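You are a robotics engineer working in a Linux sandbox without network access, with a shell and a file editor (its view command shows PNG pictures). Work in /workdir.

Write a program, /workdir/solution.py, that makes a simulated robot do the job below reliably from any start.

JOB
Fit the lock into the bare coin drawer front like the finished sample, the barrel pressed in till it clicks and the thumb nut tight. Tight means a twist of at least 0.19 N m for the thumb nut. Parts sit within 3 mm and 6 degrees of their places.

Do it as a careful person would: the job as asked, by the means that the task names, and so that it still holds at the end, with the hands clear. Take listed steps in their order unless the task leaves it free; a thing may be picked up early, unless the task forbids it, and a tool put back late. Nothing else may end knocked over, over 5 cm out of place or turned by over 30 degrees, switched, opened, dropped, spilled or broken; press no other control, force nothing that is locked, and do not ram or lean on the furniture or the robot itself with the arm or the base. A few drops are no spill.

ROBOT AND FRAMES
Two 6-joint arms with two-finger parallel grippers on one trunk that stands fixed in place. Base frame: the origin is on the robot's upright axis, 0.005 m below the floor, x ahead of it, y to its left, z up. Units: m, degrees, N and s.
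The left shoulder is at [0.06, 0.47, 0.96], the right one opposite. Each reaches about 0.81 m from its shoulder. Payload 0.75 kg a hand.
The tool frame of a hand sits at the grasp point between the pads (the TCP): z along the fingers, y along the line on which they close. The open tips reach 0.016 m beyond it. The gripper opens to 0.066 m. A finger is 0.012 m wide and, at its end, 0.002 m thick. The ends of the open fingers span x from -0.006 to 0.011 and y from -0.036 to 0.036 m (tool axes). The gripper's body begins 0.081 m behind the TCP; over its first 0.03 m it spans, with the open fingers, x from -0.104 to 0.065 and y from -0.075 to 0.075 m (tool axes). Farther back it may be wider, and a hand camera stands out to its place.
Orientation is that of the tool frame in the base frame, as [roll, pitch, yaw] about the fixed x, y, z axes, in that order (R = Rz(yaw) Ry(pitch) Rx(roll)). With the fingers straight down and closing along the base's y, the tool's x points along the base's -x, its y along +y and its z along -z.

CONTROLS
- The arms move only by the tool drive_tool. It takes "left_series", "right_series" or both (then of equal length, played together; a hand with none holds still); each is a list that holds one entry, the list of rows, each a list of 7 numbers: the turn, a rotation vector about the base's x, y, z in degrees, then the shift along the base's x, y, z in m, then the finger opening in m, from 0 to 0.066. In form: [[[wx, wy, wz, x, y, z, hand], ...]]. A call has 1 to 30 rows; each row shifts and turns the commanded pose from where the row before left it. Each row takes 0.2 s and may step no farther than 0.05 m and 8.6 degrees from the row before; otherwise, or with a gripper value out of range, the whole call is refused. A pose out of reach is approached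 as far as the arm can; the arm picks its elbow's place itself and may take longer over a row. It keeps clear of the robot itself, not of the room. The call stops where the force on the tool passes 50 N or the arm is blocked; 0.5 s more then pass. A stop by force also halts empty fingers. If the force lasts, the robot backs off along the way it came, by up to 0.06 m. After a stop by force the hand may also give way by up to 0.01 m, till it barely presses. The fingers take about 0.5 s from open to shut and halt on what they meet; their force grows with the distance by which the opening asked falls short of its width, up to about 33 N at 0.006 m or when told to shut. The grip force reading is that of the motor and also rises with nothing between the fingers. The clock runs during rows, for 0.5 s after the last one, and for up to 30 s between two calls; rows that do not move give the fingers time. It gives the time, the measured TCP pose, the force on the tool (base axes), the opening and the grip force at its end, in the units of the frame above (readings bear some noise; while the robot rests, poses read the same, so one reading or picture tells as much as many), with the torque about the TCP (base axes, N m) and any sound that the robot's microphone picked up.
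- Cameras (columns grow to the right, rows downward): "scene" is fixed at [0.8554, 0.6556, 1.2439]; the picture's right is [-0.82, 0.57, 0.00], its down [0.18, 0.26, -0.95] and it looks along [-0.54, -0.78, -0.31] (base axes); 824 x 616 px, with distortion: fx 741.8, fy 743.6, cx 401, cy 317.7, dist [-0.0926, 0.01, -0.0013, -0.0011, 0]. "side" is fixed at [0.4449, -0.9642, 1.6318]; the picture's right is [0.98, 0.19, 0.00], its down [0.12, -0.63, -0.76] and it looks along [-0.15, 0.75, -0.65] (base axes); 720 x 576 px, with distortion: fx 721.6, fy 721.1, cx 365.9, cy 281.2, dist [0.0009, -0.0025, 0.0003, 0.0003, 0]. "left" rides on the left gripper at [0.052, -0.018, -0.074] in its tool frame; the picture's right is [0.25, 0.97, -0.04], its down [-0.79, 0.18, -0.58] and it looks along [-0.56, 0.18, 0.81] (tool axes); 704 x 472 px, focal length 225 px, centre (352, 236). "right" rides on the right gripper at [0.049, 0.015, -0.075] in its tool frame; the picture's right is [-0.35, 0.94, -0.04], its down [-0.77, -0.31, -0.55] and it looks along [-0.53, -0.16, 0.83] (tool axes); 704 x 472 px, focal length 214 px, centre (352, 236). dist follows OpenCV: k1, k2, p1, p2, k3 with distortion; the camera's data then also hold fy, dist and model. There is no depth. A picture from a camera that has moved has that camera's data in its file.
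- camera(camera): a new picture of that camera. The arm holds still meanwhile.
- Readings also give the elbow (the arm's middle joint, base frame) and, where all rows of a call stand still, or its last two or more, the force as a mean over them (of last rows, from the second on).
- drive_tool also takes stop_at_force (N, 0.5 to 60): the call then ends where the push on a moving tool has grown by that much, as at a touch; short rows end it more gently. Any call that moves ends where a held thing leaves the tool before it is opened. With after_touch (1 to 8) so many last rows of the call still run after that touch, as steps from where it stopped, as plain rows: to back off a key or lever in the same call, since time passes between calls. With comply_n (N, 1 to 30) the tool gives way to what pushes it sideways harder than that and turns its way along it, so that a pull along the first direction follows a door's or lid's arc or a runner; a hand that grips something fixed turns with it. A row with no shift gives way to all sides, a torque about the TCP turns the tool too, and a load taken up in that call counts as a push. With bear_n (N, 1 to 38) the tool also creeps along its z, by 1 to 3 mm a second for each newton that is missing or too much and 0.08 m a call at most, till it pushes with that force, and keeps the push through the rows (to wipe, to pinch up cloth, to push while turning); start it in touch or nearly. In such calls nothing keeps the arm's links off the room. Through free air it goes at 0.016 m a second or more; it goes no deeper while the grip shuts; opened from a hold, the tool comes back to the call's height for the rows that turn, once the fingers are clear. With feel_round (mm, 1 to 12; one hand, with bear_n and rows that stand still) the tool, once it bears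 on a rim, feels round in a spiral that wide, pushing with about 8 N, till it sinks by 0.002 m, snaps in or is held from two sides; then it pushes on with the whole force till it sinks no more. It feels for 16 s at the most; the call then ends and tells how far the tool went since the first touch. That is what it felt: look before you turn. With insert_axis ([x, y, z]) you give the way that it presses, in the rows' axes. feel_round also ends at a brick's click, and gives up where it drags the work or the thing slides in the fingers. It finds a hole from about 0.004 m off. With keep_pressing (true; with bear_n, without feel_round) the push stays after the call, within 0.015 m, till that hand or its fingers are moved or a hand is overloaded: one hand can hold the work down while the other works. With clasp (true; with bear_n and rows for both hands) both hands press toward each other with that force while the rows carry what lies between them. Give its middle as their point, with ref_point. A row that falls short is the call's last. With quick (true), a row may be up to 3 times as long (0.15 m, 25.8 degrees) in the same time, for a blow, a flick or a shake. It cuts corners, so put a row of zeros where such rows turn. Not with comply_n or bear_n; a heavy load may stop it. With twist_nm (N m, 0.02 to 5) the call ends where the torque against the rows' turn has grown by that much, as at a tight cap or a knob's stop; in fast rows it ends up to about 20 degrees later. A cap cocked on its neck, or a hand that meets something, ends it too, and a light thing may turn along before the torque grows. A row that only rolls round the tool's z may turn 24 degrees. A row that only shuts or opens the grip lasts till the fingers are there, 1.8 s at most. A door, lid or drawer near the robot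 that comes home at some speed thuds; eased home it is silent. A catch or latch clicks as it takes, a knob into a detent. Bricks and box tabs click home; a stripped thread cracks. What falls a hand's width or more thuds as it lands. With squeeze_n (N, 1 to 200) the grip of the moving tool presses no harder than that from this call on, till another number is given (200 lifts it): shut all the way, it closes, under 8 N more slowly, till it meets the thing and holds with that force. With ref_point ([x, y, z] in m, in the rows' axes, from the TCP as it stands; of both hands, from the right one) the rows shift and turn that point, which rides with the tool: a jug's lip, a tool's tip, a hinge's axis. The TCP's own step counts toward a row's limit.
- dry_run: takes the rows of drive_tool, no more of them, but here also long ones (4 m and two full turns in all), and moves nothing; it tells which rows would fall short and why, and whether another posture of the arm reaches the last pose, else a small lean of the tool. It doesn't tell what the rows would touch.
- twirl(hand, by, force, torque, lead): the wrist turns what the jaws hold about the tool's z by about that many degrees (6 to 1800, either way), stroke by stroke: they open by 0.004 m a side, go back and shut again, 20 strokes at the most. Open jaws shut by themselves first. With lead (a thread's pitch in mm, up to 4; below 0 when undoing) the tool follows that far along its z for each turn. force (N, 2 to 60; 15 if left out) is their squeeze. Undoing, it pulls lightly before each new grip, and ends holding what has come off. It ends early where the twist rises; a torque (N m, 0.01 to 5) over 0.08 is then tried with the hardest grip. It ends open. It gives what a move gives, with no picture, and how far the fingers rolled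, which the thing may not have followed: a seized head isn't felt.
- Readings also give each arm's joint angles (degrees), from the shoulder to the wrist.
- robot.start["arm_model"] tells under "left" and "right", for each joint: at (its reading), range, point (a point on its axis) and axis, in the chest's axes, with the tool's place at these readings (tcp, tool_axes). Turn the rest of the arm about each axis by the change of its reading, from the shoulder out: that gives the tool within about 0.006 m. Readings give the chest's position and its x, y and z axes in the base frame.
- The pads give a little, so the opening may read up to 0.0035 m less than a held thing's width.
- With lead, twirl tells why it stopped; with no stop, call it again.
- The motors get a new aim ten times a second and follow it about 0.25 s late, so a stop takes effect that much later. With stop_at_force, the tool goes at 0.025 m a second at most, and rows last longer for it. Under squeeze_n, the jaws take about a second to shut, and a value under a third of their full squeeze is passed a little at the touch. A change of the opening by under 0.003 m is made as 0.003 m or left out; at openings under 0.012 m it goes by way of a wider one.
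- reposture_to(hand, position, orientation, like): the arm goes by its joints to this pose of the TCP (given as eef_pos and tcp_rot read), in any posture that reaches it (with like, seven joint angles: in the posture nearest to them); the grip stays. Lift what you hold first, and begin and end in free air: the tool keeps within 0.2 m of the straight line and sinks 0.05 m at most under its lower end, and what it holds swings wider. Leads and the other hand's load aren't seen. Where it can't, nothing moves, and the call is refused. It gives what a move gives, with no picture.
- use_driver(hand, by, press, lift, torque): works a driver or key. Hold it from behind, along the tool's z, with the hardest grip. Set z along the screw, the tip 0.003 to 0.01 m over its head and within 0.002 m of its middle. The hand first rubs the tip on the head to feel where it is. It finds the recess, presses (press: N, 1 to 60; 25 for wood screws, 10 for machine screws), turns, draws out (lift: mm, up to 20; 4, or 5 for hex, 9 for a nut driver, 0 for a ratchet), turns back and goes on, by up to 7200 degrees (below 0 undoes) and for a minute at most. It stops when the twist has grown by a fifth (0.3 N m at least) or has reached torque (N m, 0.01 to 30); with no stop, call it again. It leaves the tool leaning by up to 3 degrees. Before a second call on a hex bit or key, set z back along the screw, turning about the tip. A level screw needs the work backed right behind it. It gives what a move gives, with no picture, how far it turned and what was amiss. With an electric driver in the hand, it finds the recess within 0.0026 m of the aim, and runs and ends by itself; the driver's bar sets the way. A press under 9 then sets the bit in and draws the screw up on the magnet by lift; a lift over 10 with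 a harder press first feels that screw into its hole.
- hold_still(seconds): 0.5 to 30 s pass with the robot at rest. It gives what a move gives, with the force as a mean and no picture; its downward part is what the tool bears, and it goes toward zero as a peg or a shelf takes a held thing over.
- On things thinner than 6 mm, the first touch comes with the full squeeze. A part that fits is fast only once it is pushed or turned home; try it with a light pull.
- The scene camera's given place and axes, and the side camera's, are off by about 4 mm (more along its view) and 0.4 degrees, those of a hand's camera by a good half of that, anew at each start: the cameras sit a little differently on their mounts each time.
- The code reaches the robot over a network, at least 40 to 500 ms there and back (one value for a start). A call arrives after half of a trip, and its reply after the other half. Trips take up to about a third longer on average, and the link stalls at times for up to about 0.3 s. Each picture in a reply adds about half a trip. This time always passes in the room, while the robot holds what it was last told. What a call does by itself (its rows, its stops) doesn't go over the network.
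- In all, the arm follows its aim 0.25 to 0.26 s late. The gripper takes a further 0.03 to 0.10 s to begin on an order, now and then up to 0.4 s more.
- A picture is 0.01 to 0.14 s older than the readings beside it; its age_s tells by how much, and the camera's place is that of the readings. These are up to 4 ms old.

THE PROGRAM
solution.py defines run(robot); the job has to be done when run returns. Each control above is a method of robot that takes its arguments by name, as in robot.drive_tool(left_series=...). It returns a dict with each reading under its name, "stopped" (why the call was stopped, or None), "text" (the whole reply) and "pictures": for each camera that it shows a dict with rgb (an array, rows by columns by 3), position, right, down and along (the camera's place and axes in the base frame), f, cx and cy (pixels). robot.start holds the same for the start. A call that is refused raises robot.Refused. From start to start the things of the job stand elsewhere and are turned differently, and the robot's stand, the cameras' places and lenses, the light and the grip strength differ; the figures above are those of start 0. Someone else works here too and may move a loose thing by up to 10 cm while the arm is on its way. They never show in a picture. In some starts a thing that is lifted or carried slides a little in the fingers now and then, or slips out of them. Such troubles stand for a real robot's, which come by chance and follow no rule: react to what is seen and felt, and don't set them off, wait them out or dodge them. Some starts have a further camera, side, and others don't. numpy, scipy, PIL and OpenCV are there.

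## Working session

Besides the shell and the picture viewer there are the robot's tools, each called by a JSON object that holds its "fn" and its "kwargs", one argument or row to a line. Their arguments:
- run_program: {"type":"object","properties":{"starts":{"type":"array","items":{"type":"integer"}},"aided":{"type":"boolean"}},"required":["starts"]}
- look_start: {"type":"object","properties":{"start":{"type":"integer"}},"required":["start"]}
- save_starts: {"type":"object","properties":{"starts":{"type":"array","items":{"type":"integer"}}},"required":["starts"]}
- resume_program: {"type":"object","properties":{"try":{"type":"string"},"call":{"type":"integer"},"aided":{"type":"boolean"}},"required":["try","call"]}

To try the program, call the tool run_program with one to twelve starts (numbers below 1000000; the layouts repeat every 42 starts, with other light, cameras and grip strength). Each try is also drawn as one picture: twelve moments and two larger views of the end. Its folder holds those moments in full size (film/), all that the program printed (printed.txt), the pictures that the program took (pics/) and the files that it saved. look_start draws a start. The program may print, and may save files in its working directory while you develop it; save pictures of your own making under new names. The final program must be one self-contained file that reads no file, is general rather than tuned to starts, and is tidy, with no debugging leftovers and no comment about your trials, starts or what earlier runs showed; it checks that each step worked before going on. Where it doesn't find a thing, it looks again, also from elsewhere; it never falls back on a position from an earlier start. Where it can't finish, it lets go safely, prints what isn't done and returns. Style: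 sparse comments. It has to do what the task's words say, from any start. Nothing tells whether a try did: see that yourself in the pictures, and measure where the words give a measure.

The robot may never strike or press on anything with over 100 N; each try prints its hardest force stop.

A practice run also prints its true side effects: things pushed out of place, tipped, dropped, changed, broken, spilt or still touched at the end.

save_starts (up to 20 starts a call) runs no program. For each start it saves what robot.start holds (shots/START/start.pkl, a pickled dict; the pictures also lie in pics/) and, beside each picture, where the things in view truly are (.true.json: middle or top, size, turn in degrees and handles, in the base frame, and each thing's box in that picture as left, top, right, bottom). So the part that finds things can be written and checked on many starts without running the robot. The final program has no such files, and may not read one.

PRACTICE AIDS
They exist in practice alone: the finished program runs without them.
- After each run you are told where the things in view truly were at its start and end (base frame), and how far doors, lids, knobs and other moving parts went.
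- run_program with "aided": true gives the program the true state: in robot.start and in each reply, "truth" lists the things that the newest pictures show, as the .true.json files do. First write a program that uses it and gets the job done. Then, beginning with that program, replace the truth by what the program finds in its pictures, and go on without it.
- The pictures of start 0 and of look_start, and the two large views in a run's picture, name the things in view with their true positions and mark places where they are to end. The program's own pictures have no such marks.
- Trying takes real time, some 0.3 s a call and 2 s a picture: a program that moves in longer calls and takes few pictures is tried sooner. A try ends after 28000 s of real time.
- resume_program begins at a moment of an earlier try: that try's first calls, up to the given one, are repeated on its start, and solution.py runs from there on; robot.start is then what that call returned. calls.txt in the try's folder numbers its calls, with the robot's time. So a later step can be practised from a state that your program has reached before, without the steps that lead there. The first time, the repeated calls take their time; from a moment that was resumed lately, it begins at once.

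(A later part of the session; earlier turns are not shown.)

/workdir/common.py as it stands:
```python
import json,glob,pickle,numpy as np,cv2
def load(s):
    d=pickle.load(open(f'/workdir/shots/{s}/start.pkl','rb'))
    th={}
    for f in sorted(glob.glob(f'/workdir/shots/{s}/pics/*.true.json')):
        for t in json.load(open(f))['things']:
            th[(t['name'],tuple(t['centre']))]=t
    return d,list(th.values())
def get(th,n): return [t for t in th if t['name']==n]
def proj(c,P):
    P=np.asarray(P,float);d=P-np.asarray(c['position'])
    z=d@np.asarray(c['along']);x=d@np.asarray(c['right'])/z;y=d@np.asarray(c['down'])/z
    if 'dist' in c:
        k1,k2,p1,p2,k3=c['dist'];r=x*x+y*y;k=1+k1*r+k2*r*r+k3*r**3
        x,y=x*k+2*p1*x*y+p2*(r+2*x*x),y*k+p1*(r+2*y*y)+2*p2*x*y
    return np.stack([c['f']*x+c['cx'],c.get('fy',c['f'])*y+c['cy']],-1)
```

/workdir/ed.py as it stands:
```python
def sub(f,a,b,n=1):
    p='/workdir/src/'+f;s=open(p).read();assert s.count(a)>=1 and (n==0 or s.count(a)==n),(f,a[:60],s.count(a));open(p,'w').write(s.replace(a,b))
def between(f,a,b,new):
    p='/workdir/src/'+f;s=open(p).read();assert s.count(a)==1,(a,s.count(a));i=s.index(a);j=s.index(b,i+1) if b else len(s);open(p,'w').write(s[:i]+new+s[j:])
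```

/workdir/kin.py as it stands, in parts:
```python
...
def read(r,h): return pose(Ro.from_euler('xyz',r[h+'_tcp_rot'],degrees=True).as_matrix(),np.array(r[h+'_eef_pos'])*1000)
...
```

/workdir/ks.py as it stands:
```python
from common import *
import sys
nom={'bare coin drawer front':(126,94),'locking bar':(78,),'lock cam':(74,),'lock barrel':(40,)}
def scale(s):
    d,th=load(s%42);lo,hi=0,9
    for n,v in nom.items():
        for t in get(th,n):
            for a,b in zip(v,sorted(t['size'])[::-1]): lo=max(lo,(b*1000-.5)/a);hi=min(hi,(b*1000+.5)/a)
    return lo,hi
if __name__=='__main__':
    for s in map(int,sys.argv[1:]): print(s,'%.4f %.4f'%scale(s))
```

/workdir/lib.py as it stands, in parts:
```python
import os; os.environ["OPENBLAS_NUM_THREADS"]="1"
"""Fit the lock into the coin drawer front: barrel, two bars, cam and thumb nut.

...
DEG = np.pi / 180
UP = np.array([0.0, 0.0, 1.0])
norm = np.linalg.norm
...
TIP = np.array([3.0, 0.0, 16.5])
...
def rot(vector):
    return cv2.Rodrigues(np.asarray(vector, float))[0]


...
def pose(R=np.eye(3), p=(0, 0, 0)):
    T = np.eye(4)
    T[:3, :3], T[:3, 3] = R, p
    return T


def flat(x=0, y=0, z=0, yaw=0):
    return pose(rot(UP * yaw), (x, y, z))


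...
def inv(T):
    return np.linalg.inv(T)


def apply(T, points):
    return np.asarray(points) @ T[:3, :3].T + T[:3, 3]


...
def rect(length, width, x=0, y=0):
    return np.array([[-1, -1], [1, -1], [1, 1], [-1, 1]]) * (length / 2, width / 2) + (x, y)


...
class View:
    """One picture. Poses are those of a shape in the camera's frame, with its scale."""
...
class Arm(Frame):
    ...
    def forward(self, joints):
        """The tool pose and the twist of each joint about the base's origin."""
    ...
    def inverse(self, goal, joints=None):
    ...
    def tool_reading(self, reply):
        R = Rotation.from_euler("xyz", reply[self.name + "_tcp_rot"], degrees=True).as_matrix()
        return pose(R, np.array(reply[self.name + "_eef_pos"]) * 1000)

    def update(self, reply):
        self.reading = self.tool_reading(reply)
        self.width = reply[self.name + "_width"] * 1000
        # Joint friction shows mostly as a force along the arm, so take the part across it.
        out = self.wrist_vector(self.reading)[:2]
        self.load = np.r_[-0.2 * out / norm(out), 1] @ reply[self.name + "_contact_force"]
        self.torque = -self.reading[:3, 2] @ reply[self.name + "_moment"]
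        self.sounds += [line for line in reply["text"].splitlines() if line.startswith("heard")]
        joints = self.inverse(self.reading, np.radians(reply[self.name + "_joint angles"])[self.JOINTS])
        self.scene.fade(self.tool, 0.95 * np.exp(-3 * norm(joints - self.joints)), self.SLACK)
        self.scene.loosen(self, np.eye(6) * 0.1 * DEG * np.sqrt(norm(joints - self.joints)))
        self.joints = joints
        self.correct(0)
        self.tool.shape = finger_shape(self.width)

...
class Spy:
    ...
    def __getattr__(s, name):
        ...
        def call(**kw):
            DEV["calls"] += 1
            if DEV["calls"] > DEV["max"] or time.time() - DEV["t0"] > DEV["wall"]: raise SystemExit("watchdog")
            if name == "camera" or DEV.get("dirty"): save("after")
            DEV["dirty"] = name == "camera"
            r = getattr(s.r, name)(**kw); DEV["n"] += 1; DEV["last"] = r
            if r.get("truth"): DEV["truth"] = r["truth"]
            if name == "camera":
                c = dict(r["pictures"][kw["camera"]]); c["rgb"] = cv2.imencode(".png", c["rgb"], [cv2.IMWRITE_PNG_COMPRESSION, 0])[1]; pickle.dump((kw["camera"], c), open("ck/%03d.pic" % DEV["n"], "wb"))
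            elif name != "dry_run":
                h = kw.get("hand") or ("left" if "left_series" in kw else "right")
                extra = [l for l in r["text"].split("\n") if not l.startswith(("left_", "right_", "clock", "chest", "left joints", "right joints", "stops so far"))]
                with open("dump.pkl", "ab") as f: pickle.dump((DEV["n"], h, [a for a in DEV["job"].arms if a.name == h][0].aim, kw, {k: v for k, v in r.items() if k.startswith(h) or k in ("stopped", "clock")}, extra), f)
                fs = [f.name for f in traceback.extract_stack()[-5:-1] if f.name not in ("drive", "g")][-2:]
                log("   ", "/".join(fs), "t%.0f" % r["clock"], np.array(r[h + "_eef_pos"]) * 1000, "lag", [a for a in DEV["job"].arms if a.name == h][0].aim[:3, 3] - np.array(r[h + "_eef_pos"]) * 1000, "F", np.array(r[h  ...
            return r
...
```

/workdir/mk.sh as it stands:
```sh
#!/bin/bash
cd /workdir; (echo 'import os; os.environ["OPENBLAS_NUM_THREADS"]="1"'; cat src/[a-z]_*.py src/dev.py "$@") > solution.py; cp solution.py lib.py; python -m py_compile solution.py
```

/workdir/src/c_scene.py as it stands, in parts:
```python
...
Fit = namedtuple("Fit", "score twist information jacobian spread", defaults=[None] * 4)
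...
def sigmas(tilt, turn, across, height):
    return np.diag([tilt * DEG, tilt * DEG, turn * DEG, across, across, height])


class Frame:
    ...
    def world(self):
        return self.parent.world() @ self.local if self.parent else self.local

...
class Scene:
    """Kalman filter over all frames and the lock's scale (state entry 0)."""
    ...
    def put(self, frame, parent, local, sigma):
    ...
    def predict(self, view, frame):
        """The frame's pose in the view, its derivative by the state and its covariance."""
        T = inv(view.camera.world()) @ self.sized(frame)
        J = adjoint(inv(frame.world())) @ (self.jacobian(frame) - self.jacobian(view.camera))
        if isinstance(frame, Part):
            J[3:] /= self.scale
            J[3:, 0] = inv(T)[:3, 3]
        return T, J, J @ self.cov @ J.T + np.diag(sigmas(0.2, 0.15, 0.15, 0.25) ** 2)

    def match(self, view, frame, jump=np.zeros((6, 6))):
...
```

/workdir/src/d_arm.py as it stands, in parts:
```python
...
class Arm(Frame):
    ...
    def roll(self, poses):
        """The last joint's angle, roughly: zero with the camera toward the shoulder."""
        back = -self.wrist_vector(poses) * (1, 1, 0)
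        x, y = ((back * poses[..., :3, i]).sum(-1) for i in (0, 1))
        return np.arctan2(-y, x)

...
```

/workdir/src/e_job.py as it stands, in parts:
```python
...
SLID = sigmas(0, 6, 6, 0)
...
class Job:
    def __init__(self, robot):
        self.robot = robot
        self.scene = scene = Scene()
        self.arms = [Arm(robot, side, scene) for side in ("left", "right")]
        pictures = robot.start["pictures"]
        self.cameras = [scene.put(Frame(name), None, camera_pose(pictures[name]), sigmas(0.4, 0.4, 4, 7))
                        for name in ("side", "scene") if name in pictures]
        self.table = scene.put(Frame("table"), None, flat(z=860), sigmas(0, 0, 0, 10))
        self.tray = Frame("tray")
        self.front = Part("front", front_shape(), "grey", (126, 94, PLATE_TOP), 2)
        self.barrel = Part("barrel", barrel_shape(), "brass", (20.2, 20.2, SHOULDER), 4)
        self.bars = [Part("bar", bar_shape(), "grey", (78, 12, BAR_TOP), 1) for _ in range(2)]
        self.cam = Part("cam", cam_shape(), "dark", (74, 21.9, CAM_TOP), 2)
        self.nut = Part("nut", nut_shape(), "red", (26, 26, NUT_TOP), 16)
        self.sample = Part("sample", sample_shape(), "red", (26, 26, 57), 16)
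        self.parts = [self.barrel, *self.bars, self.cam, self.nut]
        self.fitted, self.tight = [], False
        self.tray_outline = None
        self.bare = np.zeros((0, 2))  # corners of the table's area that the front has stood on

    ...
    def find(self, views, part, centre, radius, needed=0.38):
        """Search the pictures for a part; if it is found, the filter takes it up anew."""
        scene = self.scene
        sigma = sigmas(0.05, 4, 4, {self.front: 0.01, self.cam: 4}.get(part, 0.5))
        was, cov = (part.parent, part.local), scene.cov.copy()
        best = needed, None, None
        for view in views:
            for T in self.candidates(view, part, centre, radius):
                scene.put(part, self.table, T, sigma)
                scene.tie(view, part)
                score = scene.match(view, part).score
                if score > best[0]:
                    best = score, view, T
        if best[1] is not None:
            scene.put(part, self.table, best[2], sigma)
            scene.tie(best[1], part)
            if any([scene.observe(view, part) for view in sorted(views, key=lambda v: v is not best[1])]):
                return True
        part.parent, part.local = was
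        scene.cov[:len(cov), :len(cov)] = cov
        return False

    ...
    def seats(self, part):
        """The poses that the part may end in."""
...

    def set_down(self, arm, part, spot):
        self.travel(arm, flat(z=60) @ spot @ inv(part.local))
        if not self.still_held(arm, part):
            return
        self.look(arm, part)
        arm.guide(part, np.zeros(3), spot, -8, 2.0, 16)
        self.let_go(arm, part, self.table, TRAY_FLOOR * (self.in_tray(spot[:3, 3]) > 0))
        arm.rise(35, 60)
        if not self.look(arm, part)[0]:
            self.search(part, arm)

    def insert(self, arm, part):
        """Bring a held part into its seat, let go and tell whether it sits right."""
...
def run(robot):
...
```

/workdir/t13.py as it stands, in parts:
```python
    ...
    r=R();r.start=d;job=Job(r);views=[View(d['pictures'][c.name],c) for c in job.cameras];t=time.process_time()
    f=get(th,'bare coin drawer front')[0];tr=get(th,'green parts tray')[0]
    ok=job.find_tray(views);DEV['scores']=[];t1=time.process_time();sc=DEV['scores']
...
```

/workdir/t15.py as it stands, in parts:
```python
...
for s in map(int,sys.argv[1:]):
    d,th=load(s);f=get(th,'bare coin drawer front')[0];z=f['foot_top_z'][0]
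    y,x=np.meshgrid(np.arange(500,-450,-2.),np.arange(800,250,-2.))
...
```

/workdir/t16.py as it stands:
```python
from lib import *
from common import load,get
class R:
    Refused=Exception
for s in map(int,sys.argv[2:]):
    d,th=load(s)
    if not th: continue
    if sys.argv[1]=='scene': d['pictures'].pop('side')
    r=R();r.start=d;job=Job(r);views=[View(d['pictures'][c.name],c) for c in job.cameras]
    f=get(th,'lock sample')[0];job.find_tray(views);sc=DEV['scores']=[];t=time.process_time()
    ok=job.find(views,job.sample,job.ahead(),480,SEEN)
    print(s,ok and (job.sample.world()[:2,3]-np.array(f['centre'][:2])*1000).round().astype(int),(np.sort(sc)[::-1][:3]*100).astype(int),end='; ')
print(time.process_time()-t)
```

```bash
cd /workdir; python - <<'E'
from ed import *
sub('c_scene.py','np.diag(sigmas(0.2, 0.15, 0.15, 0.25) ** 2)','sigmas(0.2, 0.15, 0.15, 0.25) ** 2')
sub('e_job.py','''                score = scene.match(view, part).score
''','''                score = scene.match(view, part).score
                if score > needed:
                    score += sum(max(scene.match(v, part).score - 0.25, 0) for v in views if v is not view)
''')
sub('e_job.py','''        scene.cov[:len(cov), :len(cov)] = cov
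''','''        scene.cov = np.pad(cov, (0, len(scene.cov) - len(cov)))
''')
E
./mk.sh; python t16.py both $(seq 0 44) | sed 's/  */ /g; s/\] \[[0-9 ]*\]/]/g'
cat > fake.py <<'E'
"""offline smoke test: ideal arms, no vision. fake.py starts..."""
import os;os.environ['OPENBLAS_NUM_THREADS']='1'
import glob,sys,time,traceback
exec(compile(''.join(open(f).read() for f in sorted(glob.glob('/workdir/src/[a-z]_*.py'))),'src','exec'))
from common import load,get
from ks import scale
class Fake:
    class Refused(Exception): pass
    def __init__(s,n):
        s.start,s.th=load(n);s.n=0;s.turn=0;s.ev=[];s.held={}
    def bind(s,job):
        s.job=job;s.cmd={a.name:a.reading.copy() for a in job.arms};s.q={a.name:a.joints for a in job.arms}
    def camera(s,camera): return {'pictures':{camera:None}}
    def drive_tool(s,**kw):
        s.n+=1;assert s.n<3000;j=s.job;h='left' if 'left_series' in kw else 'right';a=j.arms[h=='right'];k=j.scene.scale;text=''
        rows=kw[h+'_series'][0];assert 0<len(rows)<=30
        for r in rows:
            assert norm(r[:3])<=8.6 and norm(r[3:6])<=.05 and 0<=r[6]<=.066
            T=s.cmd[h]=pose(rot(np.radians(r[:3]))@s.cmd[h][:3,:3],s.cmd[h][:3,3]+np.array(r[3:6])*1000);q=s.q[h]=a.inverse(T,s.q[h])
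            if abs(q[5])>175*DEG or q[4]>126*DEG or norm(a.forward(q)[0]-T)>2: s.ev.append('LIMIT@'+traceback.extract_stack()[-4].name)
            if s.held.get(h) is j.nut and j.nut in j.fitted: s.turn-=r[2]
        w=r[6]*1000;p=min([p for p in j.parts if p.parent],key=lambda p:norm(apply(p.world(),p.size[2]*UP/2)-apply(T,TIP)))
        s.held[h]=p if w<5 and (norm(p.world()[:3,3]-apply(T,TIP))<25 or s.held.get(h)) else None
        for p in j.parts:
            if p.parent is a.tool and w<5: s.held[h]=p
        p=s.held[h];pen=j.table.local[2,3]-apply(T,TIP)[2]
        if p:
            w=p.size[1]*k-1.3;o=(T@p.local)[:3,3]
            if p.parent is a.tool: pen=(j.seats(p)[0][2,3] if (abs(apply(inv(j.front.world()),o)[:2])<(50,40)).all() else j.table.local[2,3])-o[2]
            else: pen=a.reading[2,3]-T[2,3]
        pen=max(pen,0);T=flat(z=pen)@T;q=a.inverse(T,q)
        if pen>30: text='heard: snap'
        return {h+'_eef_pos':T[:3,3]/1000,h+'_tcp_rot':Rotation.from_matrix(T[:3,:3]).as_euler('xyz',degrees=True),h+'_width':w/1000,h+'_contact_force':[0,0,.65*pen],h+'_moment':[0,0,np.clip((s.turn-2200)*.01,0,.4)*(p is j.nut)],h+'_joint angles':np.insert(q,2,0)/DEG,'stopped':None,'text':text}
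View.__init__=lambda s,p,c:setattr(s,'camera',c)
Scene.observe=lambda *a,**k:True
Scene.match=lambda *a,**k:Fit(0.5)
def find(s,views,p,*a,**k):
    if p.parent: return True
    t=get(s.robot.th,dict(front='bare coin drawer front',barrel='lock barrel',bar='locking bar',cam='lock cam',nut='thumb nut',sample='lock sample')[p.name])[p is s.bars[1]]
    s.scene.put(p,s.table,flat(*np.array(t['centre'][:2])*1000,t['foot_top_z'][0]*1000-s.table.local[2,3],(t['yaw']+90*(p is s.cam))*DEG),SLID);return True
def find_tray(s,views):
    t=get(s.robot.th,'green parts tray')[0];s.tray_outline=apply(flat(*np.array(t['centre'][:2])*1000,0,t['yaw']*DEG),np.c_[rect(*np.array(t['size'][:2])*1000),np.zeros(4)])[:,:2];return True
Job.find,Job.find_tray=find,find_tray
def wrap(n):
    f=getattr(Job,n)
    def g(s,arm,*a,**k):
        r=f(s,arm,*a,**k);t='%.0f'%(np.arccos(-arm.reading[2,2]*.999999)/DEG)
        s.robot.ev.append(arm.name[0].upper()+n[0]+(t if t!='0' else '') if n!='stroke' else '~');return r
    setattr(Job,n,g)
for n in('pick','set_down','insert','stroke'): wrap(n)
for n in map(int,sys.argv[1:]):
    r=Fake(n)
    if not r.th: continue
    init=Job.__init__
    def i2(s,robot): init(s,robot);s.scene.scale=np.mean(scale(n));s.table.local[2,3]=get(r.th,'green parts tray')[0]['foot_top_z'][0]*1000;r.bind(s)
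    Job.__init__=i2;t=time.process_time();run(r);Job.__init__=init
    import itertools
    print(n,r.n,'%.0fs'%(time.process_time()-t),*[k+('x%d'%c if c>1 else '') for k,c in ((k,len(list(g))) for k,g in itertools.groupby(r.ev))])
E
timeout 500 python fake.py 14 15 5
```

```text
0 [11 -3]; 1 [12 -6]; 2 [13 6]; 4 [13 0]; 5 [17 -1]; 6 [16 7]; 7 [16 2]; 8 [14 3]; 9 [8 3]; 11 [16 0]; 12 [10 -7]; 13 [14 3]; 14 [10 -7]; 15 [10 -1]; 16 [12 4]; 18 [ 9 -3]; 19 [15 -4]; 20 [14 1]; 21 [11 0]; 22 [ 7 -1]; 23 [10 -5]; 24 [10 9]; 26 [19 -6]; 27 [11 -4]; 28 [16 4]; 29 [ 10 -12]; 30 [ 9 -6]; 31 [16 -2]; 32 [13 -6]; 33 [ 8 -2]; 34 [13 1]; 35 [14 2]; 36 [14 -4]; 37 [15 -9]; 38 [13 6]; 39 [10 -5]; 40 [12 3]; 41 [12 -3]; 42 [16 2]; 43 [ 7 -2]; 44 [15 -1]; 0.7378784129999971Traceback (most recent call last):
  File "/workdir/fake.py", line 56, in <module>
    Job.__init__=i2;t=time.process_time();run(r);Job.__init__=init
                                          ~~~^^^
  File "src", line 1416, in run
  File "src", line 1036, in survey
  File "src", line 1055, in visit
  File "src", line 999, in overlook
  File "src", line 1175, in travel
  File "src", line 1169, in park
  File "src", line 738, in move
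  File "src", line 699, in drive
  File "/workdir/fake.py", line 22, in drive_tool
    w=r[6]*1000;p=min([p for p in j.parts if p.parent],key=lambda p:norm(apply(p.world(),p.size[2]*UP/2)-apply(T,TIP)))
                  ~~~^^^^^^^^^^^^^^^^^^^^^^^^^^^^^^^^^^^^^^^^^^^^^^^^^^^^^^^^^^^^^^^^^^^^^^^^^^^^^^^^^^^^^^^^^^^^^^^^^^
ValueError: min() iterable argument is empty
```

```bash
cd /workdir; sed -i 's/-apply(T,TIP)))$/-apply(T,TIP)),default=j.front)/' fake.py; timeout 570 python fake.py 14 15 5 0 7 20 2>&1 | cut -c1-400
```

```text
Not finished: the barrel would not go into its place
14 535 3s Rp Ri3 Rp Ri3 Rp Ri3 Rp Ri3 Rp6 Ri4 Rp6 Ri4 Rp Ri3 Rp6 Ri4 Rp6 Ri4 Rp Ri3
Not finished: the barrel would not go into its place
15 1086 5s Rp30 Ri27x10
Not finished: the barrel would not go into its place
5 317 3s Rp12 Rs12 Lp6 Li4 Lp Li2 Lp Li2 LIMIT@guidex16 LIMIT@reach_forx2 LIMIT@risex6 Lp Li2 Lp Li2 Lp6 Li4 LIMIT@guidex16 LIMIT@reach_forx2 LIMIT@risex6 Lp Li2 LIMIT@guidex16 LIMIT@reach_forx2 LIMIT@risex6 Lp Li2 LIMIT@guidex16 LIMIT@reach_forx2 LIMIT@risex6 Lp Li2
Not finished: the barrel would not go into its place
0 310 2s Rp Rs Lp24 Li20 Lp18 Li15 Lp18 Li15 Lp18 Li15 Lp24 Li20 Lp18 Li15 Lp18 Li15 Lp18 Li15 Lp24 Li20
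Not finished: the barrel would not go into its place
7 315 2s Rp18 Ri15 Rp18 Ri15 Rp18 Ri15 Rp18 Ri15 Rp18 Ri15 Rp18 Ri15 Rp18 Ri15 Rp18 Ri15 Rp18 Ri15 Rp24 Ri20
Not finished: the barrel would not go into its place
20 1086 5s Rp24 Ri21x10
```

```bash
cd /workdir; python - <<'E'
s=open('fake.py').read()
s=s.replace("pen=max(pen,0);T=flat(z=pen)@T;q=a.inverse(T,q)","pen=max(pen,0);T=a.reading if pen>0 and a.load>0 and not(p is j.nut and p in j.fitted and abs(r[2])>1) else flat(z=pen)@T;q=a.inverse(T,q)")
s=s.replace("'LIMIT@'","'LIMIT%d@'%(5 if abs(q[5])>175*DEG else 4 if q[4]>126*DEG else 2)")
open('fake.py','w').write(s)
E
timeout 570 python fake.py 14 15 5 0 7 20 2>&1 | cut -c1-400
```

```text
14 2095 13s Rp Ri Rp Ri Rp Ri Rp Ri Rp Ri ~ LIMIT5@tightenx7 LIMIT5@risex4 ~ LIMIT5@tightenx7 LIMIT5@risex4 ~ LIMIT5@tightenx7 LIMIT5@risex4 ~ LIMIT5@tightenx7 LIMIT5@risex4 ~ LIMIT5@tightenx7 LIMIT5@risex4 ~ LIMIT5@tightenx7 LIMIT5@risex4 ~ LIMIT5@tightenx7 LIMIT5@risex4 ~ LIMIT5@tightenx7 LIMIT5@risex4 ~ LIMIT5@tightenx7 LIMIT5@risex4 ~ LIMIT5@tightenx7 LIMIT5@risex4 ~ LIMIT5@tightenx7 LIMIT5@ri
Not finished: no arm can bring the cam to its place
15 92 1s Rp30 Ri30 Rp24 Ri24 Rp30 Ri30
5 2216 18s Rp12 Rs12 Lp6 Li6 Rp18 Rs18 Lp12 Li12 Rp20 Rs20 Lp18 Li18 Rp18 Rs18 Lp12 Li12 Rp6 Rs6 Lp12 Li12 LIMIT5@guidex12 LIMIT5@reach_forx2 LIMIT5@bearx3 LIMIT5@gx39 ~ LIMIT5@tightenx9 LIMIT5@risex56 LIMIT5@guidex12 LIMIT5@reach_forx2 LIMIT5@bearx3 LIMIT5@gx39 ~ LIMIT5@tightenx9 LIMIT5@risex56 LIMIT5@guidex12 LIMIT5@reach_forx2 LIMIT5@bearx3 LIMIT5@gx39 ~ LIMIT5@tightenx9 LIMIT5@risex56 LIMIT5@g
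0 1268 10s Rp Rs Lp24 Li24 Rp30 Ri30 Rp6 Rs6 Rp Rs Lp30 Li30 Rp Rs Lp36 Li36 Rp Rs Lp24 Li24 ~x40
7 1248 8s Rp18 Ri18 Rp6 Rs6 Lp12 Li12 Rp Rs Lp30 Li30 Rp18 Ri18 Rp18 Ri18 ~x40
Not finished: no arm can bring the cam to its place
20 93 1s Rp24 Ri24 Rp24 Ri24 Rp24 Ri24
```

```bash
cd /workdir; sed -i 's/^        s.held\[h\]=p if w<5/        if j.nut in j.fitted: p=j.nut\n&/' fake.py; timeout 570 python fake.py 14 5 0 7 2>&1 | cut -c1-200; ./mk.sh
```

```text
14 374 3s Rp Ri Rp Ri Rp Ri Rp Ri Rp Ri ~x9
5 516 6s Rp12 Rs12 Lp6 Li6 Rp18 Rs18 Lp12 Li12 Rp20 Rs20 Lp18 Li18 Rp18 Rs18 Lp12 Li12 Rp6 Rs6 Lp12 Li12 LIMIT5@guidex12 LIMIT5@reach_forx2 LIMIT5@bearx3 LIMIT5@gx39 ~ LIMIT5@tightenx4 LIMIT5@risex49 
0 695 6s Rp Rs Lp24 Li24 Rp30 Ri30 Rp6 Rs6 Rp Rs Lp30 Li30 Rp Rs Lp36 Li36 Rp Rs Lp24 Li24 ~x21
7 597 5s Rp18 Ri18 Rp6 Rs6 Lp12 Li12 Rp Rs Lp30 Li30 Rp18 Ri18 Rp18 Ri18 ~x19
```

```bash
cd /workdir; sed "s/^        w=r\[6\]\*1000;/        if j.nut in j.fitted and s.__dict__.setdefault('c',[0]).append(0) is None and len(s.c)<8: print([f.name for f in traceback.extract_stack()[-5:-2]],len(rows),(q\/DEG).round())\n&/" fake.py > tmp/f2.py; PYTHONPATH=. python tmp/f2.py 5 | cut -c1-150
```

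```text
Traceback (most recent call last):
  File "/workdir/tmp/f2.py", line 4, in <module>
    exec(compile(''.join(open(f).read() for f in sorted(glob.glob('/workdir/src/[a-z]_*.py'))),'src','exec'))
    ~~~~^^^^^^^^^^^^^^^^^^^^^^^^^^^^^^^^^^^^^^^^^^^^^^^^^^^^^^^^^^^^^^^^^^^^^^^^^^^^^^^^^^^^^^^^^^^^^^^^^^^^^
  File "src", line 9, in <module>
ModuleNotFoundError: No module named 'cv2'
```

```bash
cd /workdir; cp tmp/f2.py f2.py; python f2.py 5 | cut -c1-150; rm f2.py
```

```text
['tighten', 'take_nut', 'move'] 26 [  40.   46.   43.   -0.   92. -170.]
['reach_for', 'guide', 'nudge'] 4 [  40.   46.   43.   -0.   91. -198.]
['reach_for', 'guide', 'nudge'] 1 [  40.   46.   44.   -0.   90. -204.]
['reach_for', 'guide', 'nudge'] 1 [  40.   46.   44.   -0.   90. -205.]
['reach_for', 'guide', 'nudge'] 3 [  40.   46.   46.   -0.   88. -205.]
['reach_for', 'guide', 'nudge'] 1 [  40.   46.   47.   -0.   87. -205.]
5 516 7s Rp12 Rs12 Lp6 Li6 Rp18 Rs18 Lp12 Li12 Rp20 Rs20 Lp18 Li18 Rp18 Rs18 Lp12 Li12 Rp6 Rs6 Lp12 Li12 LIMIT5@guidex12 LIMIT5@reach_forx2 LIMIT5@bea
```

```bash
cd /workdir; python - <<'E'
from ed import *
sub('d_arm.py','return np.arctan2(-y, x)','return np.arctan2(-y, x) * np.sign(self.axes[5] @ self.home[:3, 2])')
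E
timeout 570 python fake.py 14 5 7 2>&1 | cut -c1-200; ./mk.sh; python t16.py both 14
```

```text
14 374 4s Rp Ri Rp Ri Rp Ri Rp Ri Rp Ri ~x9
5 494 5s Rp12 Rs12 Lp6 Li6 Rp18 Rs18 Lp12 Li12 Rp20 Rs20 Lp18 Li18 Rp18 Rs18 Lp12 Li12 Rp6 Rs6 Lp12 Li12 ~x9
7 597 5s Rp18 Ri18 Rp6 Rs6 Lp12 Li12 Rp Rs Lp30 Li30 Rp18 Ri18 Rp18 Ri18 ~x19
14 [10 -7] [53 51 50]; 0.885345844
```

```bash
cd /workdir && ls && wc -l src/*
```

```text
__pycache__
ba.py
common.py
crop.py
dims.json
dp.py
ed.py
fake.py
geo.py
ih.py
kin.py
ks.py
lg.sh
lib.py
log.txt
mk.sh
mont.py
old
ov.py
pics
runs
shots
sm.sh
solution.py
src
start0
t12.py
t13.py
t14.py
t15.py
t16.py
td.sh
tmp
x0.py
x1.py
x2.py
x3.py
x4.py
x5.py
zoom.py
  238 src/a_geo.py
  199 src/b_vision.py
  151 src/c_scene.py
  229 src/d_arm.py
   80 src/dev.py
  604 src/e_job.py
 1501 total
```

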